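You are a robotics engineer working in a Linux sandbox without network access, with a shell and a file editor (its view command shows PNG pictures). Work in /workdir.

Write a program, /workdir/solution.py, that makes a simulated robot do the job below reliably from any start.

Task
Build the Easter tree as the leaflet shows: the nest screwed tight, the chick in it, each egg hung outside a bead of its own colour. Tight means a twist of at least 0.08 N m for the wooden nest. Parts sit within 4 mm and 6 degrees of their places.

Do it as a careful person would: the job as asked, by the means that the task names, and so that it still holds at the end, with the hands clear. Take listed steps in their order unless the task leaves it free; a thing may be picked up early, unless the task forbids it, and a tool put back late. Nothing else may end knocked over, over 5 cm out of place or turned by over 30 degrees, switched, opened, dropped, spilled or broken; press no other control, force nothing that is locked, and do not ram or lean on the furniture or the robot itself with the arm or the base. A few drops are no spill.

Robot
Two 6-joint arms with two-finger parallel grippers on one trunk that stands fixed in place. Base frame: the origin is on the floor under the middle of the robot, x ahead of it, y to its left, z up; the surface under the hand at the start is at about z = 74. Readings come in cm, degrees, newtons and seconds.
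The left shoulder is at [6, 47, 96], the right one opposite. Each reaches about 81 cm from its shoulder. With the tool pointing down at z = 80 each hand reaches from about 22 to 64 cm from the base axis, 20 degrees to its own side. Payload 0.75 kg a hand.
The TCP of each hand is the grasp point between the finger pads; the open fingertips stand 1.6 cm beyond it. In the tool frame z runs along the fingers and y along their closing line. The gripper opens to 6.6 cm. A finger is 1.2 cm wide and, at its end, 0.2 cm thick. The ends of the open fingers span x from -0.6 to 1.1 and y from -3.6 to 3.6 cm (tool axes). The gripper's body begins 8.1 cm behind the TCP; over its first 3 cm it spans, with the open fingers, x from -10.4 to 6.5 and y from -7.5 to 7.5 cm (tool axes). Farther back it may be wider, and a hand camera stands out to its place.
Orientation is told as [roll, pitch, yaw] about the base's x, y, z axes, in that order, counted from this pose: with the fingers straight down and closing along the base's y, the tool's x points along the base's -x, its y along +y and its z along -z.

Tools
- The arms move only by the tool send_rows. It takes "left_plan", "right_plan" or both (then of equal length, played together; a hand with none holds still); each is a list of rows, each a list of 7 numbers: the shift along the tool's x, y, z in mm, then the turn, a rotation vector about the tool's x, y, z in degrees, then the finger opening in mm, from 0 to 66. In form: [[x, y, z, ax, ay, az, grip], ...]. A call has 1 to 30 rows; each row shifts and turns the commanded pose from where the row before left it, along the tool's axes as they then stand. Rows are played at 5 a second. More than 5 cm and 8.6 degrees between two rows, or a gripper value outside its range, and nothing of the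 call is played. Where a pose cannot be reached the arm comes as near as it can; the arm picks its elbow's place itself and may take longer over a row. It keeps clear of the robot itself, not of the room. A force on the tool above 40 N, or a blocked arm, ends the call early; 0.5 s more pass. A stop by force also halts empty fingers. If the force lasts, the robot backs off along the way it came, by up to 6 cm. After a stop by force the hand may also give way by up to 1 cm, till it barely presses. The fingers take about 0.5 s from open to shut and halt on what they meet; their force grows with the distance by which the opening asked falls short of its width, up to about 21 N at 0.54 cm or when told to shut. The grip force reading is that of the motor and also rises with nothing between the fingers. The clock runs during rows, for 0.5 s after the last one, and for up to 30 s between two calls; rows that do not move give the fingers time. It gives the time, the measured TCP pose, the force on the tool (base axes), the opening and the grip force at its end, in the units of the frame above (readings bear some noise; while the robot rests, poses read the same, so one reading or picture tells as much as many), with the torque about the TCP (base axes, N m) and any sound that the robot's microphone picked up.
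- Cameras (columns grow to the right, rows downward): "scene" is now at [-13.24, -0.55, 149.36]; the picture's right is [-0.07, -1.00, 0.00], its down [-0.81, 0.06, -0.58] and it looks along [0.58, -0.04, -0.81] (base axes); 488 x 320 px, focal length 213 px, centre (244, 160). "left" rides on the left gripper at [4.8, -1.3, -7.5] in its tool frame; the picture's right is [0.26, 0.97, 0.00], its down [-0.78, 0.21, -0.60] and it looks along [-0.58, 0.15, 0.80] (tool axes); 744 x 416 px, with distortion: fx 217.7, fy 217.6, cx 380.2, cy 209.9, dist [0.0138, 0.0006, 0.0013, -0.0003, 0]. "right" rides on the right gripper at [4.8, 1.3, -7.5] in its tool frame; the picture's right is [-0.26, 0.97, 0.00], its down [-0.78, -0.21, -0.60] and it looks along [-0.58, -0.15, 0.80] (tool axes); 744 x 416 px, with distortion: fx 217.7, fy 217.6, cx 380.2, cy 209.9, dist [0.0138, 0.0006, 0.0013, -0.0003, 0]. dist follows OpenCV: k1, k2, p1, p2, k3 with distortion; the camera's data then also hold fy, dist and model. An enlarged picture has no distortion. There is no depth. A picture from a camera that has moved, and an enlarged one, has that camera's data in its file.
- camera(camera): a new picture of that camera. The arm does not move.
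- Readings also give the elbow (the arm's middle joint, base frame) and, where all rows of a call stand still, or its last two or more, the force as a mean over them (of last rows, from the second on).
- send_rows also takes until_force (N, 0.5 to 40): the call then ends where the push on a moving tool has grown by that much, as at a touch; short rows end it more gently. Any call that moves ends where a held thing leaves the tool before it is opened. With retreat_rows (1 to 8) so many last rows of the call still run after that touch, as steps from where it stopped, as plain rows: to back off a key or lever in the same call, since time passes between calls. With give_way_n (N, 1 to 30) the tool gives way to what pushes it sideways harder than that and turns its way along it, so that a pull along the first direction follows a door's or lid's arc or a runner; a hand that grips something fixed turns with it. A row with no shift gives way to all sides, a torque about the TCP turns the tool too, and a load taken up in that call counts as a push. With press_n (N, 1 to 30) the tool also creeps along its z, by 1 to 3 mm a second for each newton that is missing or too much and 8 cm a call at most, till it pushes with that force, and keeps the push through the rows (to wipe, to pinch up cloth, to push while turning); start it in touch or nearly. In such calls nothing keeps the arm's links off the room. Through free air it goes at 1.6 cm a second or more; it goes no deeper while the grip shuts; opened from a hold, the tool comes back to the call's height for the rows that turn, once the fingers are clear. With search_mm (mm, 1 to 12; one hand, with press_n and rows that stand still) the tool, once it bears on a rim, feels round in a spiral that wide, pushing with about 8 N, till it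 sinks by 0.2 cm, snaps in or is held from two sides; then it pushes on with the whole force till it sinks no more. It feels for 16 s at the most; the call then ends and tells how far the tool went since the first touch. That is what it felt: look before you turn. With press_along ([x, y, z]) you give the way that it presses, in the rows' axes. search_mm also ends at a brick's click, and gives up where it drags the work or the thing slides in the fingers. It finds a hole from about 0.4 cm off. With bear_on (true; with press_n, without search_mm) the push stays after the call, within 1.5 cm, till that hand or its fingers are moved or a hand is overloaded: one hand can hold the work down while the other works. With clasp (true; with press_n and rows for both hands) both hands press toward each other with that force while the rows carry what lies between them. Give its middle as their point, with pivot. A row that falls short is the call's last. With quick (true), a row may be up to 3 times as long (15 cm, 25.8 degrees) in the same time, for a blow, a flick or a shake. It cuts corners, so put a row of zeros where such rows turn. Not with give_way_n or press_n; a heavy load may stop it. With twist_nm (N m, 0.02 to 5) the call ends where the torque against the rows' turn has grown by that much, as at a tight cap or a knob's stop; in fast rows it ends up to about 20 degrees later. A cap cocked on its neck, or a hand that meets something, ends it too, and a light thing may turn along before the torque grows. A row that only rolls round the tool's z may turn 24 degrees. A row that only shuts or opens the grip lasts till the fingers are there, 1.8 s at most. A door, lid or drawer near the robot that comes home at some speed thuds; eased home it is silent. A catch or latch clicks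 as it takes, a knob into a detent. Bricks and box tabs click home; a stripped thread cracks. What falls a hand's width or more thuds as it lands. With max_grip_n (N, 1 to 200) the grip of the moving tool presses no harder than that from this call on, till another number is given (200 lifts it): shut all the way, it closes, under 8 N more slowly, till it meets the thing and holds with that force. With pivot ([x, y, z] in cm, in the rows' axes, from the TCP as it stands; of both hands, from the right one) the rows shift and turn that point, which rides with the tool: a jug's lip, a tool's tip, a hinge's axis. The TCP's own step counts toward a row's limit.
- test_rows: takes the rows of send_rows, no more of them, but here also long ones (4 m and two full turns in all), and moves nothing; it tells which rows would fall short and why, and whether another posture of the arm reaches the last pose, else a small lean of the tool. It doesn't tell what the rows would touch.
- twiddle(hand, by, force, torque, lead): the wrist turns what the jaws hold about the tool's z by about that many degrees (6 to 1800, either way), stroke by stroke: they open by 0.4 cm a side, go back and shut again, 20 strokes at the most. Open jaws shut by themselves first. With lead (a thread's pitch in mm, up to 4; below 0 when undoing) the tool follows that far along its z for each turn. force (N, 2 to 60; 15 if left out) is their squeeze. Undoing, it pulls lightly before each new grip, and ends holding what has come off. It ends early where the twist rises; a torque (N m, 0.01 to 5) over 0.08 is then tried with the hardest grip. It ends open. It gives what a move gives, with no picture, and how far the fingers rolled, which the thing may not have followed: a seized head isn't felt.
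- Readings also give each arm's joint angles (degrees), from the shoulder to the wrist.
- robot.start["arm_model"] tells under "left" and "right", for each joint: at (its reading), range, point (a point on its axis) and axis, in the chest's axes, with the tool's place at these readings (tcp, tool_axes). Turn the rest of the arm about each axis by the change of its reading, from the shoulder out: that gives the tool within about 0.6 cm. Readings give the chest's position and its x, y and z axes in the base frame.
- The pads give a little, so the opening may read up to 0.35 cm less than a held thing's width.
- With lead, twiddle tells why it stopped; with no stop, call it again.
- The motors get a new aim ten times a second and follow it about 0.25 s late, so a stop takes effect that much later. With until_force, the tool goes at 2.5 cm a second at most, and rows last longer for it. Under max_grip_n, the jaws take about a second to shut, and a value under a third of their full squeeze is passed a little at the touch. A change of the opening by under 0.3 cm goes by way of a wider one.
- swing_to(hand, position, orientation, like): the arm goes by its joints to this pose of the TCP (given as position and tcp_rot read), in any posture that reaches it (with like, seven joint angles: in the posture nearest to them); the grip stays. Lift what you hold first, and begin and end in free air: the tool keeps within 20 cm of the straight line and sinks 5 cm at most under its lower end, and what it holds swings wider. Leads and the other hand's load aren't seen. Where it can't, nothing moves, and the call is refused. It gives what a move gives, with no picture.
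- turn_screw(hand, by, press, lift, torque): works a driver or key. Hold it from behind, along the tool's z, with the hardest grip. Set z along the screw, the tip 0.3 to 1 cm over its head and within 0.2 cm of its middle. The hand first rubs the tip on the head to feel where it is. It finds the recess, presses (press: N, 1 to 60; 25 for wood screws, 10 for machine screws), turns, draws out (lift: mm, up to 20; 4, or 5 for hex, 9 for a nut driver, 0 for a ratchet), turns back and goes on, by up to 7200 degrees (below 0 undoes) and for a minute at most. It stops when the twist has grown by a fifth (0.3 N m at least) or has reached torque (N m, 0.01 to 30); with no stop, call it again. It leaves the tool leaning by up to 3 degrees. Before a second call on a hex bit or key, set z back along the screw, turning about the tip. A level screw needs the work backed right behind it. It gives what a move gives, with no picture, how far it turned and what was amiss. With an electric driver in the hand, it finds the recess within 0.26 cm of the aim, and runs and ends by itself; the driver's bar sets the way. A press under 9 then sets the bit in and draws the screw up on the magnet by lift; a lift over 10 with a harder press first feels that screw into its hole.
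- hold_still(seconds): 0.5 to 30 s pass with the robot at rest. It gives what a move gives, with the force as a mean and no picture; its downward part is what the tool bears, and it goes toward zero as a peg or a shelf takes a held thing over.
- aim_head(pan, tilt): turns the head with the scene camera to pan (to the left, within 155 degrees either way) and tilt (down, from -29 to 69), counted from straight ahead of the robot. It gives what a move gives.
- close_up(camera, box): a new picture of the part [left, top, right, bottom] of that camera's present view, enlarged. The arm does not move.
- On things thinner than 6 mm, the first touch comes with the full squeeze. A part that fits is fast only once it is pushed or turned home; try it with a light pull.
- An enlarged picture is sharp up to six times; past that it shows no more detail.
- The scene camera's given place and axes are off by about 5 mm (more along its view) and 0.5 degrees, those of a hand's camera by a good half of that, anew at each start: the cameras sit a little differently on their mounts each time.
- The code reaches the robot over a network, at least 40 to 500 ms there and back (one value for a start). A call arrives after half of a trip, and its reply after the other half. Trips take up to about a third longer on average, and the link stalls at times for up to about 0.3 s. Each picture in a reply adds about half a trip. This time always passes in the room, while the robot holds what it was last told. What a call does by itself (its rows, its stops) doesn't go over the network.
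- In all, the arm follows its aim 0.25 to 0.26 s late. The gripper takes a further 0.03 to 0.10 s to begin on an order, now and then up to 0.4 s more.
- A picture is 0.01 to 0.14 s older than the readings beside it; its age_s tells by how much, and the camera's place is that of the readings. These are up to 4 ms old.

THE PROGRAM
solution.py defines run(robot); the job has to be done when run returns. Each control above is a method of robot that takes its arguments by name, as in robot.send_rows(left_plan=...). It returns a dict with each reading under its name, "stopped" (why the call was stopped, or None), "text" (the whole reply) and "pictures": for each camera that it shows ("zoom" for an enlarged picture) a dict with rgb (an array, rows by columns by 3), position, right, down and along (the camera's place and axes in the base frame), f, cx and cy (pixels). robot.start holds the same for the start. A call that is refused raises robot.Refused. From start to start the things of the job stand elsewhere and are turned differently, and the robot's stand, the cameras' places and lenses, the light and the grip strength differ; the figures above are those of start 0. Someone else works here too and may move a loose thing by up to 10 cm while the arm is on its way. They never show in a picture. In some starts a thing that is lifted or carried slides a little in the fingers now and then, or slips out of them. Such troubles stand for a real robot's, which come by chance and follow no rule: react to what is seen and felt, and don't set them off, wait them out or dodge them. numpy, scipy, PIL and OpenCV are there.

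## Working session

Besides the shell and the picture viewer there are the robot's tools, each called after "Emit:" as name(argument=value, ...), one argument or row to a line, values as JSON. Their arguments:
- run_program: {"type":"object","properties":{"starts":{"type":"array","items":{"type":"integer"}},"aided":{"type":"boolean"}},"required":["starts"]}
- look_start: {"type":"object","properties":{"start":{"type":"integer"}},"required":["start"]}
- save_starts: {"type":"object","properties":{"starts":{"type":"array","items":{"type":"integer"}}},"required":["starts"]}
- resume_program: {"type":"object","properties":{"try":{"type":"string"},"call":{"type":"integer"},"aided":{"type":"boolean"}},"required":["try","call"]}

Start 0 reads:
t: 0.0
left_position: [38.73, 28.03, 100.37]
left_tcp_rot: [0.4, 0.8, -0.1]
left_contact_force: [-0.5, 0.7, -0.3]
left_torque: [-0.01, -0.04, -0.01]
left_grip_width: 6.6
left_grasp_force: 0.1
left_joint angles: [30.0, 5.0, 0.0, 94.7, 0.1, 81.2, 29.9]
left_elbow: [13.4, 42.71, 125.4]
right_position: [27.29, -9.4, 106.94]
right_tcp_rot: [-0.8, 0.4, 0.2]
right_contact_force: [-0.1, 0.2, 0.1]
right_torque: [0.01, -0.03, 0.01]
right_grip_width: 6.6
right_grasp_force: 0.0
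right_joint angles: [60.5, 15.4, 0.0, 67.8, 0.0, 97.7, 60.2]
right_elbow: [12.81, -35.11, 123.3]
chest position: [0.01, 0.01, 96.0]
chest axes: [[1.0, 0.0, 0.0], [0.0, 1.0, 0.0], [0.0, 0.0, 1.0]]
head pan, tilt: [-4.3, 54.3]
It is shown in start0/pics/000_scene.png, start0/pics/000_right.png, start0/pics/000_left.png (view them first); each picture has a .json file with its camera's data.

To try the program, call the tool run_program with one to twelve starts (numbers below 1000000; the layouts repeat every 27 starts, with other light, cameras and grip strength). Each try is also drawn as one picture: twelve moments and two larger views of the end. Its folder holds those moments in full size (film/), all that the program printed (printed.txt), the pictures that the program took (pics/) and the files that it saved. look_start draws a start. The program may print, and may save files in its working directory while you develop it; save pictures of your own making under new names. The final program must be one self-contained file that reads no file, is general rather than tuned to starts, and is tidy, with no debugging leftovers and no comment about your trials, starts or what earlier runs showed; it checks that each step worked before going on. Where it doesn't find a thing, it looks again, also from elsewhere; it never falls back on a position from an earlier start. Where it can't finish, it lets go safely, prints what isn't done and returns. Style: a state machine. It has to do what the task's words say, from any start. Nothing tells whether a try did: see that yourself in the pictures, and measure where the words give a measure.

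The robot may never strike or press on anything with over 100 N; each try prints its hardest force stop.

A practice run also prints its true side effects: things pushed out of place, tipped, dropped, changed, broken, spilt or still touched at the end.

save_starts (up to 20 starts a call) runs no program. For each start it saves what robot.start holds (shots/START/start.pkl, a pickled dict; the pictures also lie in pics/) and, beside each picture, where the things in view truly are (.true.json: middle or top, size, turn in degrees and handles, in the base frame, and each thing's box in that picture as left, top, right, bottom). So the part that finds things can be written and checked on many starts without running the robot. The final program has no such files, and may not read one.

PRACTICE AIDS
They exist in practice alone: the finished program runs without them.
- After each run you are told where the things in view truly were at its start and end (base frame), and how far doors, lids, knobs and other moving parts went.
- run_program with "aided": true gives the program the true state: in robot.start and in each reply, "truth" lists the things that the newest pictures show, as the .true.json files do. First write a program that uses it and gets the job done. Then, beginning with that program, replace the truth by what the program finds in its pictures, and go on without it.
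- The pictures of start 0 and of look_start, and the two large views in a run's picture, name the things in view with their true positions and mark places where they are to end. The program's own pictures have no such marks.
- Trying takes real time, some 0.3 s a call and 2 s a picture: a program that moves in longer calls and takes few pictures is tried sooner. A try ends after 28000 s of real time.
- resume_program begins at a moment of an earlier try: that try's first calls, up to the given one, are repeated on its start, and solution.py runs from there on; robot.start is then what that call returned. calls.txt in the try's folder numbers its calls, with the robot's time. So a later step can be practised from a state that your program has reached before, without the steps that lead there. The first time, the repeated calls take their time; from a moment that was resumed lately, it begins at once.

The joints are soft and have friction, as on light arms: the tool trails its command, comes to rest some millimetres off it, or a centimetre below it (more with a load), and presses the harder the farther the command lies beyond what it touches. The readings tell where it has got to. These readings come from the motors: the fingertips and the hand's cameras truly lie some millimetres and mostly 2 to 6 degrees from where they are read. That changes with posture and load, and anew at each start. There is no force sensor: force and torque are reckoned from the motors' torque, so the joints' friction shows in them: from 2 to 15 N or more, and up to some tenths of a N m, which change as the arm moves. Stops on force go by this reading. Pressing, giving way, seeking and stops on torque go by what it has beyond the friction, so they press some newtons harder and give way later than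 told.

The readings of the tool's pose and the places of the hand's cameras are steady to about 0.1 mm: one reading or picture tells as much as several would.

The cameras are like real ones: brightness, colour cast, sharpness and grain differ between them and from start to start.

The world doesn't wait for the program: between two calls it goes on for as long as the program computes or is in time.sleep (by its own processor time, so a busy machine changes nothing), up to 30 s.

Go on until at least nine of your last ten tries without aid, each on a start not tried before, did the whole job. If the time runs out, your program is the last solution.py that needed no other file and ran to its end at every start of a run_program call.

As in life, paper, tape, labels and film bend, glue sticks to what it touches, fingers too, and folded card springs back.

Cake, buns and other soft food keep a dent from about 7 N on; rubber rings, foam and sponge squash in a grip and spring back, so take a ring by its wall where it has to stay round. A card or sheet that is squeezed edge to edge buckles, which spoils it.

```bash
cd /workdir; ls -laR . | head -50; for f in start0/pics/*.json; do echo $f; cat $f; echo; done; nproc; free -g; python3 -V
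```

```text
.:
total 16
drwxr-xr-x  4 agent agent 4096 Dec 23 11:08 .
drwxr-xr-x 22 root  root  4096 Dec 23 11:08 ..
drwxr-xr-x  2 agent agent 4096 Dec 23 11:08 pics
drwxr-xr-x  3 agent agent 4096 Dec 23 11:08 start0

./pics:
total 8
drwxr-xr-x 2 agent agent 4096 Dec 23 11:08 .
drwxr-xr-x 4 agent agent 4096 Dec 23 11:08 ..

./start0:
total 12
drwxr-xr-x 3 agent agent 4096 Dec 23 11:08 .
drwxr-xr-x 4 agent agent 4096 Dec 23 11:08 ..
drwxr-xr-x 2 agent agent 4096 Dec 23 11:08 pics

./start0/pics:
total 1064
drwxr-xr-x 2 agent agent   4096 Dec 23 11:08 .
drwxr-xr-x 3 agent agent   4096 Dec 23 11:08 ..
-rw-r--r-- 1 agent agent    274 Jan  1  1970 000_left.json
-rw-r--r-- 1 agent agent 417123 Jan  1  1970 000_left.png
-rw-r--r-- 1 agent agent    273 Jan  1  1970 000_right.json
-rw-r--r-- 1 agent agent 408440 Jan  1  1970 000_right.png
-rw-r--r-- 1 agent agent    196 Jan  1  1970 000_scene.json
-rw-r--r-- 1 agent agent 239593 Jan  1  1970 000_scene.png
start0/pics/000_left.json
{"position": [33.95, 26.67, 107.83], "right": [-0.2539, 0.9672, 0.0101], "down": [0.7842, 0.1998, 0.5875], "along": [0.5662, 0.1571, -0.8092], "f": 217.7, "cx": 380.2, "cy": 209.9, "fy": 217.6, "dist": [0.0138, 0.0006, 0.0013, -0.0003, 0], "model": "radial", "age_s": 0.079}
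start0/pics/000_right.json
{"position": [22.54, -8.1, 114.3], "right": [0.2526, 0.9675, -0.0138], "down": [0.7801, -0.1952, 0.5944], "along": [0.5724, -0.1609, -0.804], "f": 217.7, "cx": 380.2, "cy": 209.9, "fy": 217.6, "dist": [0.0138, 0.0006, 0.0013, -0.0003, 0], "model": "radial", "age_s": 0.087}
start0/pics/000_scene.json
{"position": [-13.24, -0.55, 149.36], "right": [-0.0745, -0.9972, 0.0], "down": [-0.81, 0.0605, -0.5833], "along": [0.5817, -0.0434, -0.8122], "f": 212.8, "cx": 244.0, "cy": 160.0, "age_s": 0.092}
2
               total        used        free      shared  buff/cache   available
Mem:               3           0           3           0           0           3
Swap:              0           0           0
Python 3.13.15
```

View /workdir/start0/pics/000_scene.png

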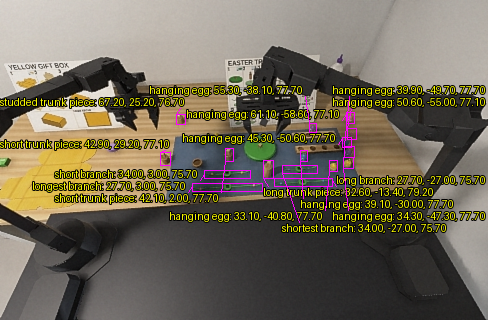

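View /workdir/start0/pics/000_right.png

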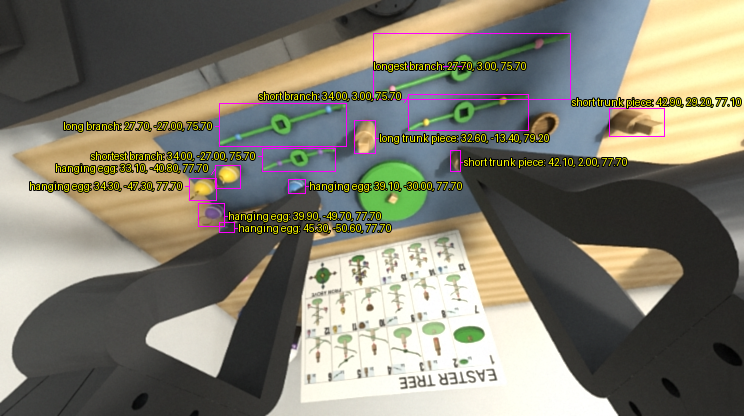

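View /workdir/start0/pics/000_left.png

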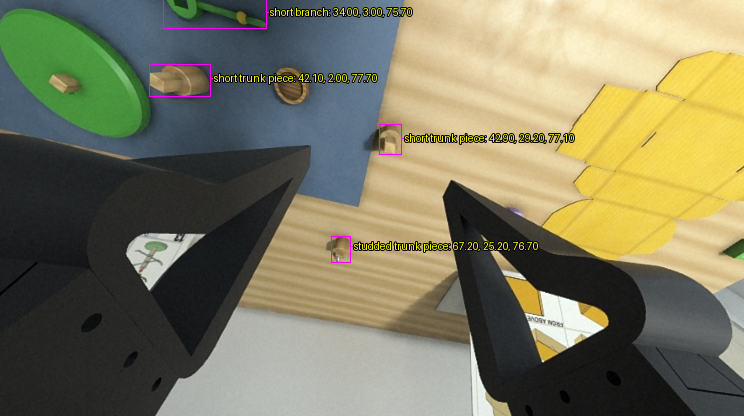

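Emit:
save_starts(
  starts=[0,1,2,3,4,5,6,7,8,9,10,11,12,13,14,15,16,17,18,19],
)

```text
shots/0: start.pkl, pics/000_scene.true.json, pics/000_right.true.json, pics/000_left.true.json
shots/1: start.pkl, pics/000_scene.true.json, pics/000_right.true.json, pics/000_left.true.json
shots/2: start.pkl, pics/000_scene.true.json, pics/000_right.true.json, pics/000_left.true.json
shots/3: start.pkl, pics/000_scene.true.json, pics/000_right.true.json, pics/000_left.true.json
shots/4: start.pkl, pics/000_scene.true.json, pics/000_right.true.json, pics/000_left.true.json
shots/5: start.pkl, pics/000_scene.true.json, pics/000_right.true.json, pics/000_left.true.json
shots/6: start.pkl, pics/000_scene.true.json, pics/000_right.true.json, pics/000_left.true.json
shots/7: start.pkl, pics/000_scene.true.json, pics/000_right.true.json, pics/000_left.true.json
shots/8: start.pkl, pics/000_scene.true.json, pics/000_right.true.json, pics/000_left.true.json
shots/9: start.pkl, pics/000_scene.true.json, pics/000_right.true.json, pics/000_left.true.json
shots/10: start.pkl, pics/000_scene.true.json, pics/000_right.true.json, pics/000_left.true.json
shots/11: start.pkl, pics/000_scene.true.json, pics/000_right.true.json, pics/000_left.true.json
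shots/12: start.pkl, pics/000_scene.true.json, pics/000_right.true.json, pics/000_left.true.json
shots/13: start.pkl, pics/000_scene.true.json, pics/000_right.true.json, pics/000_left.true.json
shots/14: start.pkl, pics/000_scene.true.json, pics/000_right.true.json, pics/000_left.true.json
shots/15: start.pkl, pics/000_scene.true.json, pics/000_right.true.json, pics/000_left.true.json
shots/16: start.pkl, pics/000_scene.true.json, pics/000_right.true.json, pics/000_left.true.json
shots/17: start.pkl, pics/000_scene.true.json, pics/000_right.true.json, pics/000_left.true.json
shots/18: start.pkl, pics/000_scene.true.json, pics/000_right.true.json, pics/000_left.true.json
shots/19: start.pkl, pics/000_scene.true.json, pics/000_right.true.json, pics/000_left.true.json
```

Emit:
save_starts(
  starts=[20,21,22,23,24,25,26,27,28],
)

```text
shots/20: start.pkl, pics/000_scene.true.json, pics/000_right.true.json, pics/000_left.true.json
shots/21: start.pkl, pics/000_scene.true.json, pics/000_right.true.json, pics/000_left.true.json
shots/22: start.pkl, pics/000_scene.true.json, pics/000_right.true.json, pics/000_left.true.json
shots/23: start.pkl, pics/000_scene.true.json, pics/000_right.true.json, pics/000_left.true.json
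shots/24: start.pkl, pics/000_scene.true.json, pics/000_right.true.json, pics/000_left.true.json
shots/25: start.pkl, pics/000_scene.true.json, pics/000_right.true.json, pics/000_left.true.json
shots/26: start.pkl, pics/000_scene.true.json, pics/000_right.true.json, pics/000_left.true.json
shots/27: start.pkl, pics/000_scene.true.json, pics/000_right.true.json, pics/000_left.true.json
shots/28: start.pkl, pics/000_scene.true.json, pics/000_right.true.json, pics/000_left.true.json
```

Emit:
look_start(
  start=1,
)

```text
t: 0.0
left_position: [31.57, 15.92, 103.37]
left_tcp_rot: [0.7, 0.5, -0.2]
left_contact_force: [1.3, -0.2, 0.9]
left_torque: [0.01, 0.06, 0.01]
left_grip_width: 6.61
left_grasp_force: 0.1
left_joint angles: [50.6, 9.0, 0.0, 83.6, 0.0, 88.2, 50.3]
left_elbow: [12.69, 38.8, 124.7]
right_position: [33.86, -9.62, 100.77]
right_tcp_rot: [-0.7, 0.6, 0.3]
right_contact_force: [0.7, 0.1, 0.1]
right_torque: [0.03, -0.04, 0.03]
right_grip_width: 6.61
right_grasp_force: 0.0
right_joint angles: [53.3, 22.5, 0.0, 68.9, 0.1, 89.6, 52.9]
right_elbow: [16.09, -33.38, 121.4]
chest position: [-0.01, -0.0, 96.03]
chest axes: [[1.0, 0.0, 0.0], [0.0, 1.0, 0.0], [0.0, 0.0, 1.0]]
head pan, tilt: [-12.2, 54.2]
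pictures: runs/003_start1/pics/000_scene.png, runs/003_start1/pics/000_right.png, runs/003_start1/pics/000_left.png
```

```bash
cd /workdir; ls -R shots/0; for f in shots/0/pics/*.true.json; do echo $f; cat $f; echo; done; python3 -c "
import pickle
d=pickle.load(open('shots/0/start.pkl','rb'))
for k,v in d.items():
    if k=='pictures':
        for c,p in v.items(): print(c,{a:(b if a!='rgb' else b.shape) for a,b in p.items()})
    else: print(k,repr(v))
"; pip list 2>/dev/null
```

```text
shots/0:
pics
start.pkl

shots/0/pics:
000_left.json
000_left.png
000_left.true.json
000_right.json
000_right.png
000_right.true.json
000_scene.json
000_scene.png
000_scene.true.json
shots/0/pics/000_left.true.json
{"time_s": 0.0, "things": [{"name": "long trunk piece", "centre": [32.6, -13.4, 79.2], "size": [3.2, 3.2, 9.3], "yaw": -16.0, "tilt": 0, "foot_top_z": [74.6, 83.9]}, {"name": "longest branch", "centre": [27.7, 3.0, 75.7], "size": [27.7, 3.2, 2.2], "yaw": -90.0, "tilt": 0, "foot_top_z": [74.6, 76.8]}, {"name": "hanging egg", "centre": [61.1, -58.6, 77.1], "size": [3.0, 3.0, 6.2], "yaw": -33.0, "tilt": 0, "foot_top_z": [74.0, 80.2]}, {"name": "hanging egg", "centre": [50.6, -55.0, 77.1], "size": [3.0, 3.0, 6.2], "yaw": 101.0, "tilt": 0, "foot_top_z": [74.0, 80.2]}, {"name": "short trunk piece", "centre": [42.9, 29.2, 77.1], "size": [3.2, 3.2, 6.2], "yaw": -84.0, "tilt": 0, "foot_top_z": [74.0, 80.2], "box": [379, 124, 401, 154]}, {"name": "long branch", "centre": [27.7, -27.0, 75.7], "size": [23.7, 3.2, 2.2], "yaw": -90.0, "tilt": 0, "foot_top_z": [74.6, 76.8]}, {"name": "hanging egg", "centre": [45.3, -50.6, 77.7], "size": [3.0, 3.0, 6.2], "yaw": -101.0, "tilt": 0, "foot_top_z": [74.6, 80.8]}, {"name": "hanging egg", "centre": [39.1, -30.0, 77.7], "size": [3.0, 3.0, 6.2],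 "yaw": -37.0, "tilt": 0, "foot_top_z": [74.6, 80.8]}, {"name": "short trunk piece", "centre": [42.1, 2.0, 77.7], "size": [3.2, 3.2, 6.2], "yaw": 161.0, "tilt": 0, "foot_top_z": [74.6, 80.8], "box": [149, 64, 210, 96]}, {"name": "short branch", "centre": [34.0, 3.0, 75.7], "size": [18.9, 3.2, 2.2], "yaw": -90.0, "tilt": 0, "foot_top_z": [74.6, 76.8], "box": [163, -4, 266, 28]}, {"name": "hanging egg", "centre": [34.3, -47.3, 77.7], "size": [3.0, 3.0, 6.2], "yaw": 116.0, "tilt": 0, "foot_top_z": [74.6, 80.8]}, {"name": "hanging egg", "centre": [33.1, -40.8, 77.7], "size": [3.0, 3.0, 6.2], "yaw": -19.0, "tilt": 0, "foot_top_z": [74.6, 80.8]}, {"name": "studded trunk piece", "centre": [67.2, 25.2, 76.7], "size": [3.2, 3.2, 5.4], "yaw": -97.0, "tilt": 0, "foot_top_z": [74.0, 79.5], "box": [331, 236, 350, 262]}, {"name": "shortest branch", "centre": [34.0, -27.0, 75.7], "size": [14.9, 3.2, 2.2], "yaw": -90.0, "tilt": 0, "foot_top_z": [74.6, 76.8]}, {"name": "hanging egg", "centre": [39.9, -49.7, 77.7], "size": [3.0, 3.0, 6.2], "yaw": 36.0, "tilt": 0, "foot_top_z": [74.6, 80.8]}, {"name": "hanging egg", "centre": [55.3, -38.1, 77.7], "size": [3.0, 3.0, 6.2], "yaw": -160.0, "tilt": 0, "foot_top_z": [74.6, 80.8]}]}
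shots/0/pics/000_right.true.json
{"time_s": 0.0, "things": [{"name": "long trunk piece", "centre": [32.6, -13.4, 79.2], "size": [3.2, 3.2, 9.3], "yaw": -16.0, "tilt": 0, "foot_top_z": [74.6, 83.9], "box": [354, 120, 375, 153]}, {"name": "longest branch", "centre": [27.7, 3.0, 75.7], "size": [27.7, 3.2, 2.2], "yaw": -90.0, "tilt": 0, "foot_top_z": [74.6, 76.8], "box": [373, 33, 570, 99]}, {"name": "hanging egg", "centre": [61.1, -58.6, 77.1], "size": [3.0, 3.0, 6.2], "yaw": -33.0, "tilt": 0, "foot_top_z": [74.0, 80.2]}, {"name": "hanging egg", "centre": [50.6, -55.0, 77.1], "size": [3.0, 3.0, 6.2], "yaw": 101.0, "tilt": 0, "foot_top_z": [74.0, 80.2]}, {"name": "short trunk piece", "centre": [42.9, 29.2, 77.1], "size": [3.2, 3.2, 6.2], "yaw": -84.0, "tilt": 0, "foot_top_z": [74.0, 80.2], "box": [609, 108, 664, 136]}, {"name": "long branch", "centre": [27.7, -27.0, 75.7], "size": [23.7, 3.2, 2.2], "yaw": -90.0, "tilt": 0, "foot_top_z": [74.6, 76.8], "box": [219, 103, 346, 146]}, {"name": "hanging egg", "centre": [45.3, -50.6, 77.7], "size": [3.0, 3.0, 6.2], "yaw": -101.0, "tilt": 0, "foot_top_z": [74.6, 80.8], "box": [219, 222, 234, 232]}, {"name": "hanging egg", "centre": [39.1, -30.0, 77.7], "size": [3.0, 3.0, 6.2], "yaw": -37.0, "tilt": 0, "foot_top_z": [74.6, 80.8], "box": [288, 179, 305, 193]}, {"name": "short trunk piece", "centre": [42.1, 2.0, 77.7], "size": [3.2, 3.2, 6.2], "yaw": 161.0, "tilt": 0, "foot_top_z": [74.6, 80.8], "box": [450, 150, 460, 171]}, {"name": "short branch", "centre": [34.0, 3.0, 75.7], "size": [18.9, 3.2, 2.2], "yaw": -90.0, "tilt": 0, "foot_top_z": [74.6, 76.8], "box": [408, 94, 528, 130]}, {"name": "hanging egg", "centre": [34.3, -47.3, 77.7], "size": [3.0, 3.0, 6.2], "yaw": 116.0, "tilt": 0, "foot_top_z": [74.6, 80.8], "box": [189, 178, 216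, 200]}, {"name": "hanging egg", "centre": [33.1, -40.8, 77.7], "size": [3.0, 3.0, 6.2], "yaw": -19.0, "tilt": 0, "foot_top_z": [74.6, 80.8], "box": [215, 165, 240, 188]}, {"name": "studded trunk piece", "centre": [67.2, 25.2, 76.7], "size": [3.2, 3.2, 5.4], "yaw": -97.0, "tilt": 0, "foot_top_z": [74.0, 79.5]}, {"name": "shortest branch", "centre": [34.0, -27.0, 75.7], "size": [14.9, 3.2, 2.2], "yaw": -90.0, "tilt": 0, "foot_top_z": [74.6, 76.8], "box": [262, 148, 335, 171]}, {"name": "hanging egg", "centre": [39.9, -49.7, 77.7], "size": [3.0, 3.0, 6.2], "yaw": 36.0, "tilt": 0, "foot_top_z": [74.6, 80.8], "box": [198, 203, 224, 226]}, {"name": "hanging egg", "centre": [55.3, -38.1, 77.7], "size": [3.0, 3.0, 6.2], "yaw": -160.0, "tilt": 0, "foot_top_z": [74.6, 80.8]}]}
shots/0/pics/000_scene.true.json
{"time_s": 0.0, "things": [{"name": "long trunk piece", "centre": [32.6, -13.4, 79.2], "size": [3.2, 3.2, 9.3], "yaw": -16.0, "tilt": 0, "foot_top_z": [74.6, 83.9], "box": [263, 160, 273, 178]}, {"name": "longest branch", "centre": [27.7, 3.0, 75.7], "size": [27.7, 3.2, 2.2], "yaw": -90.0, "tilt": 0, "foot_top_z": [74.6, 76.8], "box": [192, 183, 262, 191]}, {"name": "hanging egg", "centre": [61.1, -58.6, 77.1], "size": [3.0, 3.0, 6.2], "yaw": -33.0, "tilt": 0, "foot_top_z": [74.0, 80.2], "box": [346, 112, 354, 123]}, {"name": "hanging egg", "centre": [50.6, -55.0, 77.1], "size": [3.0, 3.0, 6.2], "yaw": 101.0, "tilt": 0, "foot_top_z": [74.0, 80.2], "box": [347, 128, 356, 139]}, {"name": "short trunk piece", "centre": [42.9, 29.2, 77.1], "size": [3.2, 3.2, 6.2], "yaw": -84.0, "tilt": 0, "foot_top_z": [74.0, 80.2], "box": [160, 152, 170, 165]}, {"name": "long branch", "centre": [27.7, -27.0, 75.7], "size": [23.7, 3.2, 2.2], "yaw": -90.0, "tilt": 0, "foot_top_z": [74.6, 76.8], "box":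 [274, 178, 332, 186]}, {"name": "hanging egg", "centre": [45.3, -50.6, 77.7], "size": [3.0, 3.0, 6.2], "yaw": -101.0, "tilt": 0, "foot_top_z": [74.6, 80.8], "box": [342, 137, 351, 147]}, {"name": "hanging egg", "centre": [39.1, -30.0, 77.7], "size": [3.0, 3.0, 6.2], "yaw": -37.0, "tilt": 0, "foot_top_z": [74.6, 80.8], "box": [300, 150, 307, 161]}, {"name": "short trunk piece", "centre": [42.1, 2.0, 77.7], "size": [3.2, 3.2, 6.2], "yaw": 161.0, "tilt": 0, "foot_top_z": [74.6, 80.8], "box": [225, 148, 233, 161]}, {"name": "short branch", "centre": [34.0, 3.0, 75.7], "size": [18.9, 3.2, 2.2], "yaw": -90.0, "tilt": 0, "foot_top_z": [74.6, 76.8], "box": [204, 170, 250, 178]}, {"name": "hanging egg", "centre": [34.3, -47.3, 77.7], "size": [3.0, 3.0, 6.2], "yaw": 116.0, "tilt": 0, "foot_top_z": [74.6, 80.8], "box": [343, 157, 353, 168]}, {"name": "hanging egg", "centre": [33.1, -40.8, 77.7], "size": [3.0, 3.0, 6.2], "yaw": -19.0, "tilt": 0, "foot_top_z": [74.6, 80.8], "box": [329, 160, 337, 171]}, {"name": "studded trunk piece", "centre": [67.2, 25.2, 76.7], "size": [3.2, 3.2, 5.4], "yaw": -97.0, "tilt": 0, "foot_top_z": [74.0, 79.5], "box": [176, 114, 185, 124]}, {"name": "shortest branch", "centre": [34.0, -27.0, 75.7], "size": [14.9, 3.2, 2.2], "yaw": -90.0, "tilt": 0, "foot_top_z": [74.6, 76.8], "box": [282, 165, 317, 173]}, {"name": "hanging egg", "centre": [39.9, -49.7, 77.7], "size": [3.0, 3.0, 6.2], "yaw": 36.0, "tilt": 0, "foot_top_z": [74.6, 80.8], "box": [344, 146, 354, 157]}, {"name": "hanging egg", "centre": [55.3, -38.1, 77.7], "size": [3.0, 3.0, 6.2], "yaw": -160.0, "tilt": 0, "foot_top_z": [74.6, 80.8], "box": [309, 123, 316, 132]}]}
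stopped None
text 't: 0.0\nleft_position: [38.73, 28.03, 100.37]\nleft_tcp_rot: [0.4, 0.8, -0.1]\nleft_contact_force: [-0.5, 0.7, -0.3]\nleft_torque: [-0.01, -0.04, -0.01]\nleft_grip_width: 6.6\nleft_grasp_force: 0.1\nleft_joint angles: [30.0, 5.0, 0.0, 94.7, 0.1, 81.2, 29.9]\nleft_elbow: [13.4, 42.71, 125.4]\nright_position: [27.29, -9.4, 106.94]\nright_tcp_rot: [-0.8, 0.4, 0.2]\nright_contact_force: [-0.1, 0.2, 0.1]\nright_torque: [0.01, -0.03, 0.01]\nright_grip_width: 6.6\nright_grasp_force: 0.0\nright_joint angles: [60.5, 15.4, 0.0, 67.8, 0.0, 97.7, 60.2]\nright_elbow: [12.81, -35.11, 123.3]\nchest position: [0.01, 0.01, 96.0]\nchest axes: [[1.0, 0.0, 0.0], [0.0, 1.0, 0.0], [0.0, 0.0, 1.0]]\nhead pan, tilt: [-4.3, 54.3]'
t 0.0
left_position [38.73, 28.03, 100.37]
left_tcp_rot [0.4, 0.8, -0.1]
left_contact_force [-0.5, 0.7, -0.3]
left_torque [-0.01, -0.04, -0.01]
left_grip_width 6.6
left_grasp_force 0.1
left_joint angles [30.0, 5.0, 0.0, 94.7, 0.1, 81.2, 29.9]
left_elbow [13.4, 42.71, 125.4]
right_position [27.29, -9.4, 106.94]
right_tcp_rot [-0.8, 0.4, 0.2]
right_contact_force [-0.1, 0.2, 0.1]
right_torque [0.01, -0.03, 0.01]
right_grip_width 6.6
right_grasp_force 0.0
right_joint angles [60.5, 15.4, 0.0, 67.8, 0.0, 97.7, 60.2]
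right_elbow [12.81, -35.11, 123.3]
chest position [0.01, 0.01, 96.0]
chest axes [[1.0, 0.0, 0.0], [0.0, 1.0, 0.0], [0.0, 0.0, 1.0]]
head pan, tilt [-4.3, 54.3]
scene {'position': array([-13.24,  -0.55, 149.36]), 'right': array([-0.0745, -0.9972,  0.    ]), 'down': array([-0.81  ,  0.0605, -0.5833]), 'along': array([ 0.5817, -0.0434, -0.8122]), 'f': 212.8, 'cx': 244.0, 'cy': 160.0, 'age_s': 0.092, 'rgb': (320, 488, 3)}
right {'position': array([ 22.54,  -8.1 , 114.3 ]), 'right': array([ 0.2526,  0.9675, -0.0138]), 'down': array([ 0.7801, -0.1952,  0.5944]), 'along': array([ 0.5724, -0.1609, -0.804 ]), 'f': 217.7, 'cx': 380.2, 'cy': 209.9, 'fy': 217.6, 'dist': array([ 0.0138,  0.0006,  0.0013, -0.0003,  0.    ]), 'model': 'radial', 'age_s': 0.087, 'rgb': (416, 744, 3)}
left {'position': array([ 33.95,  26.67, 107.83]), 'right': array([-0.2539,  0.9672,  0.0101]), 'down': array([0.7842, 0.1998, 0.5875]), 'along': array([ 0.5662,  0.1571, -0.8092]), 'f': 217.7, 'cx': 380.2, 'cy': 209.9, 'fy': 217.6, 'dist': array([ 0.0138,  0.0006,  0.0013, -0.0003,  0.    ]), 'model': 'radial', 'age_s': 0.079, 'rgb': (416, 744, 3)}
arm_model {'left': {'at': [30.05, 4.99, 0.0, 94.69, 0.1, 81.23, 29.91], 'range': [[-175.0, 175.0], [-104.0, 70.0], [0.0, 0.0], [2.0, 178.0], [-175.0, 175.0], [-105.0, 126.0], [-175.0, 175.0]], 'point': [[6.0, 47.0, -4.8], [6.0, 47.0, 0.0], [6.0, 47.0, 0.0], [13.39, 42.72, 29.37], [30.46, 32.85, 26.01], [38.99, 27.92, 24.33], [38.84, 27.98, 13.86]], 'axis': [[0.0, 0.0, -1.0], [0.5007, 0.8656, 0.0], [0.0, 0.0, 0.0], [0.5007, 0.8656, 0.0], [-0.8533, 0.4936, 0.168], [0.5004, 0.8658, -0.0017], [0.0144, -0.0063, 0.9999]], 'slides': [False, False, False, False, False, False, False], 'tcp': [38.71, 28.04, 4.36], 'tool_axes': [[-0.9999, 0.0012, 0.0137], [0.0013, 1.0, 0.0063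], [-0.0136, 0.0063, -0.9999]]}, 'right': {'at': [60.5, 15.42, 0.0, 67.75, -0.03, 97.7, 60.22], 'range': [[-175.0, 175.0], [-104.0, 70.0], [0.0, 0.0], [2.0, 178.0], [-175.0, 175.0], [-105.0, 126.0], [-175.0, 175.0]], 'point': [[6.0, -47.0, -4.81], [6.0, -47.0, 0.0], [6.0, -47.0, 0.0], [12.75, -35.06, 27.34], [22.53, -17.78, 29.72], [27.42, -9.14, 30.91], [27.35, -9.28, 20.43]], 'axis': [[0.0, 0.0, 1.0], [-0.8704, 0.4924, 0.0], [0.0, 0.0, 0.0], [-0.8704, 0.4924, 0.0], [0.4889, 0.8642, 0.1189], [-0.8704, 0.4924, -0.0005], [-0.007, -0.0135, -0.9999]], 'slides': [False, False, False, False, False, False, False], 'tcp': [27.29, -9.41, 10.93], 'tool_axes': [[-1.0, -0.0041, 0.0063], [-0.0042, 0.9999, -0.0135], [-0.0062, -0.0135, -0.9999]]}}
```

View /workdir/runs/003_start1/pics/000_scene.png

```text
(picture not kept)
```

```bash
cd /workdir; python3 -c "
import json,pickle,numpy as np
import cv2,scipy,PIL
print(cv2.__version__,scipy.__version__,np.__version__)
for s in range(29):
    th={}
    for c in ['scene','left','right']:
        for t in json.load(open(f'shots/{s}/pics/000_{c}.true.json'))['things']:
            th[(t['name'],tuple(t['centre']))]=t
    d=pickle.load(open(f'shots/{s}/start.pkl','rb'))
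    print(s, d['chest position'], d['head pan, tilt'], len(th))
    ab={'hanging egg':'E','long trunk piece':'LT','short trunk piece':'ST','studded trunk piece':'SD','wooden chick':'CH','longest branch':'B0','long branch':'B1','short branch':'B2','shortest branch':'B3'}
    print('   ',' '.join(f\"{ab.get(k[0],k[0])}({k[1][0]:.0f},{k[1][1]:.0f}{',y%d'%t['yaw'] if 'branch' in k[0] else ''}{' tilt%d'%t['tilt'] if t['tilt'] else ''})\" for k,t in sorted(th.items())))
"
python3 -c "
import pickle,numpy as np,cv2
ims=[pickle.load(open(f'/workdir/shots/{s}/start.pkl','rb'))['pictures']['scene']['rgb'][30:230,100:420] for s in range(12)]
im=np.vstack([np.hstack(ims[i*3:i*3+3]) for i in range(4)])
cv2.imwrite('/workdir/pics/m.png',cv2.resize(im,None,fx=1.7,fy=1.7,interpolation=cv2.INTER_CUBIC)[:,:,::-1])
"; which gcc g++ cc clang
```

```text
4.12.0 1.16.1 2.3.5
0 [0.01, 0.01, 96.0] [-4.3, 54.3] 16
    E(33,-41) E(34,-47) E(39,-30) E(40,-50) E(45,-51) E(51,-55) E(55,-38) E(61,-59) B1(28,-27,y-90) LT(33,-13) B0(28,3,y-90) B2(34,3,y-90) ST(42,2) ST(43,29) B3(34,-27,y-90) SD(67,25)
1 [-0.01, -0.0, 96.03] [-12.2, 54.2] 16
    E(31,-48) E(32,-15) E(39,-52) E(48,-45) E(50,-61) E(58,-51) E(59,-60) B1(28,-32,y-90) LT(42,8) B0(28,-2,y-90) B2(34,-2,y-90) ST(44,-2) ST(48,10) B3(34,-32,y-90) SD(33,18) CH(56,18)
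2 [0.0, -0.01, 95.99] [-16.4, 48.3] 16
    E(35,-42) E(43,-59) E(44,-25) E(44,-30) E(52,-30) E(58,-52) E(60,-45) E(65,-37) B1(29,-28,y89) LT(58,28) B0(28,3,y-90) B2(34,3,y-90) ST(39,32) ST(41,25) B3(34,-27,y-90) SD(41,2)
3 [-0.01, -0.01, 96.0] [-17.9, 50.7] 16
    E(32,-67) E(32,-53) E(38,-57) E(40,-65) E(52,-36) E(54,-62) E(62,-49 tilt97) B1(28,-37,y-90) LT(46,11) B0(28,-7,y-90) B2(34,-7,y-90) ST(45,3) ST(56,24) B3(34,-37,y-90) SD(51,5) CH(32,11)
4 [-0.01, -0.01, 96.02] [-6.4, 47.7] 16
    E(33,-51) E(37,-65) E(41,-60) E(48,-42) E(54,-35) E(59,-67) E(65,-49) E(66,-57) B1(28,-37,y-90) LT(54,-3) B0(28,-7,y-90) B2(34,-7,y-90) ST(57,3) ST(64,13) B3(34,-37,y-90) SD(47,-5)
5 [0.01, 0.01, 96.0] [-19.5, 49.2] 16
    E(36,-43) E(38,-10) E(43,-58 tilt95) E(45,-25) E(46,-57 tilt95) E(50,-25) E(63,-39) E(68,-53) B1(33,-27,y-90) LT(40,21) B0(33,3,y-90) B2(38,5,y-93) ST(44,14) ST(53,19) B3(39,-27,y-90) SD(56,33)
6 [0.02, -0.0, 96.0] [-4.7, 52.1] 16
    E(38,-11) E(41,-52) E(44,-46) E(50,-33) E(60,-64) E(64,-32) E(71,-50) B1(38,-32,y-90) LT(47,14) B0(37,10,y-97) B2(44,-2,y-90) ST(60,-3) ST(69,20 tilt13) B3(44,-32,y-90) SD(56,15) CH(50,-2)
7 [-0.01, 0.0, 96.01] [-11.4, 62.1] 16
    E(34,-42) E(42,-44) E(43,-51) E(54,-53) E(57,-46) E(60,-58 tilt98) E(70,-53) B1(33,-27,y-90) LT(54,27) B0(33,3,y-90) B2(39,3,y-90) ST(44,24) ST(64,17 tilt13) B3(39,-27,y-90) SD(50,14) CH(53,35)
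8 [0.0, 0.01, 95.99] [2.8, 51.4] 16
    E(27,-38) E(32,-41) E(38,-49) E(38,-42) E(45,-47) E(48,-39) E(50,-22) E(58,-38) B1(28,-22,y-90) LT(54,10) B0(30,26,y89) B2(37,16,y-97) ST(31,-6) ST(42,37) B3(37,-29,y74) SD(55,31)
9 [0.02, 0.02, 96.0] [-19.0, 62.3] 16
    E(34,-66) E(38,-48) E(42,-56) E(51,-35) E(58,-36) E(58,-65) E(61,-47) E(72,-53) B1(33,-37,y-90) LT(40,8) B0(33,-7,y-90) B2(39,-7,y-90) ST(42,14) ST(66,9 tilt90) B3(39,-37,y-90) SD(66,15)
10 [-0.0, -0.0, 96.0] [-6.3, 54.8] 16
    E(28,-42) E(34,-50) E(41,-58 tilt95) E(44,-41) E(48,-29) E(48,-57 tilt97) E(62,-48) B1(28,-27,y-90) LT(40,32 tilt90) B0(28,3,y-90) B2(34,3,y-90) ST(30,21) ST(38,22) B3(37,-34,y-75) SD(41,4) CH(47,14)
11 [0.01, 0.02, 95.99] [-10.7, 52.4] 16
    E(33,-40) E(35,-46) E(39,-40) E(40,-47) E(48,-50) E(49,-28) E(57,-46) E(64,-40) B1(27,-39,y-85) LT(47,2) B0(28,3,y-90) B2(34,3,y-90) ST(42,2) ST(72,24) B3(34,-27,y-90) SD(52,30)
12 [0.01, -0.0, 96.0] [-0.6, 48.2] 16
    E(32,-15) E(36,-44) E(39,-31) E(39,-57) E(48,-49) E(49,-25) B1(28,-27,y-90) LT(42,22) B0(28,3,y-90) project board(40,-12) B2(34,3,y-90) ST(36,18) ST(49,21) B3(34,-27,y-90) SD(53,10) wooden nest(39,28 tilt21)
13 [-0.01, -0.02, 96.0] [-24.6, 58.6] 16
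    E(36,-67) E(37,-54) E(38,-49) E(48,-42) E(48,-51) E(49,-36) E(57,-67 tilt82) E(62,-52) B1(28,-37,y-90) LT(35,14) B0(28,-7,y-90) B2(34,-7,y-90) ST(40,22) ST(46,11) B3(34,-37,y-90) SD(51,22 tilt90)
14 [0.01, 0.0, 96.01] [-5.8, 54.3] 16
    E(41,-48) E(46,-34) E(49,-55) E(52,-31) E(59,-31) E(68,-53) B1(33,-32,y-90) LT(40,27 tilt90) B0(33,-2,y-90) B2(39,-2,y-90) ST(44,12) ST(56,27 tilt90) B3(39,-32,y-90) SD(64,14) CH(51,6) wooden nest(48,22)
15 [-0.02, 0.0, 96.01] [-9.0, 54.3] 16
    E(41,-44) E(48,-49) E(49,-35) E(51,-26) E(57,-54) E(58,-46) E(73,-49 tilt96) B1(38,-27,y-90) LT(37,-12) B0(36,6,y-84) B2(58,6,y143) ST(44,10) ST(44,18) B3(44,-27,y-90) SD(46,33) CH(72,20 tilt102)
16 [0.0, -0.0, 96.0] [-2.2, 48.4] 16
    E(32,-44) E(33,-11) E(38,-40) E(38,-48) E(41,-56) E(52,-30) E(62,-36) E(68,-45) B1(28,-27,y-90) LT(50,19) B0(28,3,y-90) B2(37,10,y97) ST(50,12) ST(62,26 tilt90) B3(34,-27,y-90) SD(46,2)
17 [-0.01, 0.0, 96.01] [-23.5, 53.4] 16
    E(40,-41) E(43,-50) E(48,-58) E(48,-51) E(53,-30) E(53,-36) E(68,-38 tilt97) B1(33,-27,y-90) LT(62,21) B0(33,3,y-90) B2(39,3,y-90) ST(43,16) ST(54,22) B3(39,-27,y-90) SD(46,6) CH(60,26)
18 [-0.01, -0.0, 95.99] [-8.9, 55.0] 16
    E(37,-42) E(39,-58 tilt97) E(45,-54) E(48,-45) E(55,-45) E(60,-58) E(61,-40) E(67,-49) B1(28,-27,y-90) LT(30,20) B0(28,3,y-90) B2(34,3,y-90) ST(59,21 tilt12) ST(61,29 tilt90) B3(34,-27,y-90) SD(42,-26)
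19 [-0.0, 0.0, 96.01] [4.0, 44.5] 16
    E(32,-38) E(33,-44) E(39,-24) E(39,-47) E(48,-52 tilt95) E(52,-25) E(56,-34) B1(28,-22,y-90) LT(46,32) B0(28,8,y-90) B2(34,8,y-90) ST(42,6) ST(60,34 tilt90) B3(34,-22,y-90) SD(42,21) CH(38,26)
20 [0.02, -0.02, 95.99] [-3.6, 47.7] 16
    E(33,-2) E(34,-42) E(39,-47) E(39,-41) E(47,-50) E(54,-26) E(64,-50 tilt95) E(64,-57) B1(28,-27,y-90) LT(51,14) B0(28,3,y-90) B2(34,11,y98) ST(47,31 tilt90) ST(61,20) B3(38,-31,y50) SD(46,14)
21 [0.0, 0.0, 95.99] [-3.9, 55.8] 16
    E(30,-45) E(36,-39) E(38,-52) E(38,-47) E(39,-31) E(46,-56) E(47,-50) E(48,-41) B1(28,-27,y-90) LT(33,18) B0(28,3,y-90) B2(34,3,y-90) ST(39,23) ST(49,7) B3(34,-27,y-90) SD(43,3)
22 [-0.0, -0.0, 96.0] [-30.9, 49.2] 16
    E(33,-52) E(35,-60) E(39,-53) E(41,-67) E(48,-50) E(61,-48) B1(28,-37,y-90) LT(63,15 tilt90) B0(28,-7,y-90) B2(34,-7,y-90) ST(35,20) ST(56,8) B3(34,-37,y-90) SD(39,-4) CH(36,13) wooden nest(50,-8)
23 [-0.01, -0.03, 96.01] [-17.1, 48.4] 16
    E(28,-49) E(33,-45) E(38,-61) E(38,-47) E(48,-64) E(48,-48) E(56,-60) E(66,-47) B1(28,-32,y-90) LT(48,0) B0(27,1,y97) B2(34,-2,y-90) ST(35,18) ST(64,8) B3(34,-32,y-90) SD(50,15)
24 [-0.0, -0.02, 96.01] [-9.4, 58.7] 16
    E(33,-44) E(39,-50) E(45,-57) E(48,-39) E(49,-27) E(52,-46) E(54,-57 tilt95) E(58,-40) B1(28,-27,y-90) LT(47,33 tilt90) B0(28,3,y-90) B2(34,3,y-90) ST(50,20) ST(51,3) B3(34,-27,y-90) SD(57,18)
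25 [0.01, 0.0, 96.01] [-20.5, 45.9] 16
    E(36,-53) E(37,-59) E(48,-70) E(49,-57) E(56,-48) E(57,-55) E(65,-49) E(73,-49) B1(28,-37,y-90) LT(43,5) B0(28,-7,y-90) B2(34,-7,y-90) ST(42,-8) ST(56,8) B3(34,-37,y-90) SD(53,-2)
26 [-0.02, 0.01, 96.01] [-5.5, 49.0] 16
    E(40,-43) E(42,-48) E(46,-32) E(46,-40) E(48,-58 tilt95) E(57,-35) E(62,-55) E(68,-38 tilt98) B1(32,-29,y-101) LT(44,32) B0(35,15,y-89) B2(43,13,y-89) ST(42,26) ST(51,16) B3(39,-27,y-90) SD(57,22)
27 [-0.0, 0.01, 96.01] [-21.4, 55.3] 16
    E(33,-41) E(34,-47) E(39,-30) E(40,-50) E(45,-51) E(55,-38) B1(28,-27,y-90) LT(33,-13) B0(28,3,y-90) B2(34,3,y-90) ST(42,2) ST(43,29) B3(34,-27,y-90) SD(67,25) CH(53,7) wooden nest(39,15)
28 [0.01, 0.01, 96.01] [-2.1, 45.3] 16
    E(31,-48) E(32,-15) E(39,-52) E(48,-45) E(50,-61) E(58,-51) E(59,-60) E(66,-46) B1(28,-32,y-90) LT(42,8) B0(28,-2,y-90) B2(34,-2,y-90) ST(44,-2) ST(48,10) B3(34,-32,y-90) SD(33,18)which: no gcc in (/usr/local/sbin:/usr/local/bin:/usr/sbin:/usr/bin:/sbin:/bin)
which: no g++ in (/usr/local/sbin:/usr/local/bin:/usr/sbin:/usr/bin:/sbin:/bin)
which: no cc in (/usr/local/sbin:/usr/local/bin:/usr/sbin:/usr/bin:/sbin:/bin)
which: no clang in (/usr/local/sbin:/usr/local/bin:/usr/sbin:/usr/bin:/sbin:/bin)
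```

View /workdir/pics/m.png

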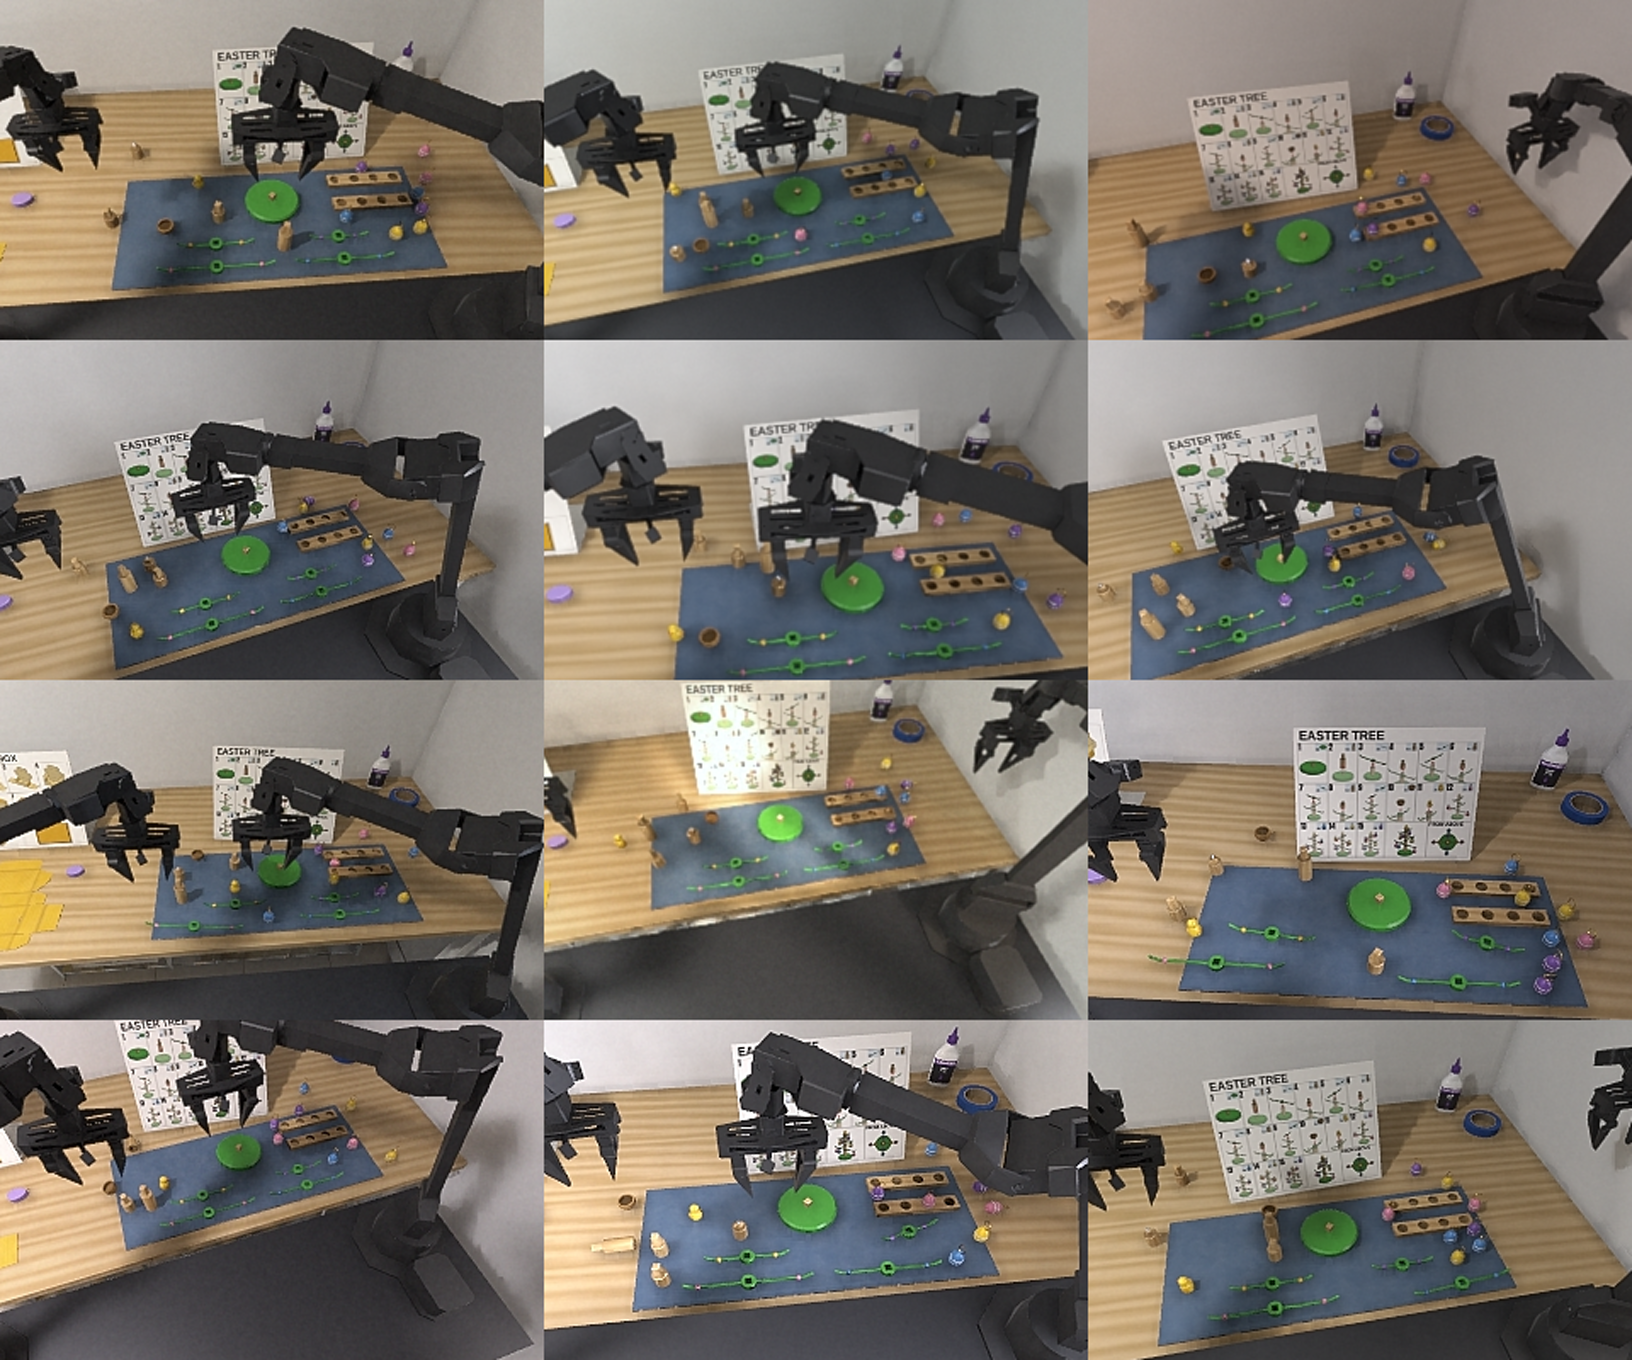

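```bash
cd /workdir; cat > solution.py <<'EOF'
import numpy as np, cv2, pickle, os, time
def run(robot):
    print(os.getcwd(), dir(robot))
    s=robot.start
    print(s.keys())
    print(s.get('truth'))
    boxes=[(150,70,270,160),(155,78,215,118),(205,74,265,114),(160,100,220,140),(208,96,268,136),(165,118,225,158),(210,112,270,152),(200,150,260,190),(250,130,310,170),(150,155,215,200),(105,150,170,220),(160,190,230,236),(250,175,310,215)]
    for i,b in enumerate(boxes):
        t=time.time()
        r=robot.close_up(camera='scene',box=list(b))
        p=r['pictures']['zoom']
        print(time.time()-t, {k:(v if k!='rgb' else v.shape) for k,v in p.items()}, r.get('t'))
        if i in (0,7,8,9): print(r['text']); print(r.get('truth'))
        cv2.imwrite(f'z{i}.png',p['rgb'][:,:,::-1])
EOF
```

```text
(no output)
```

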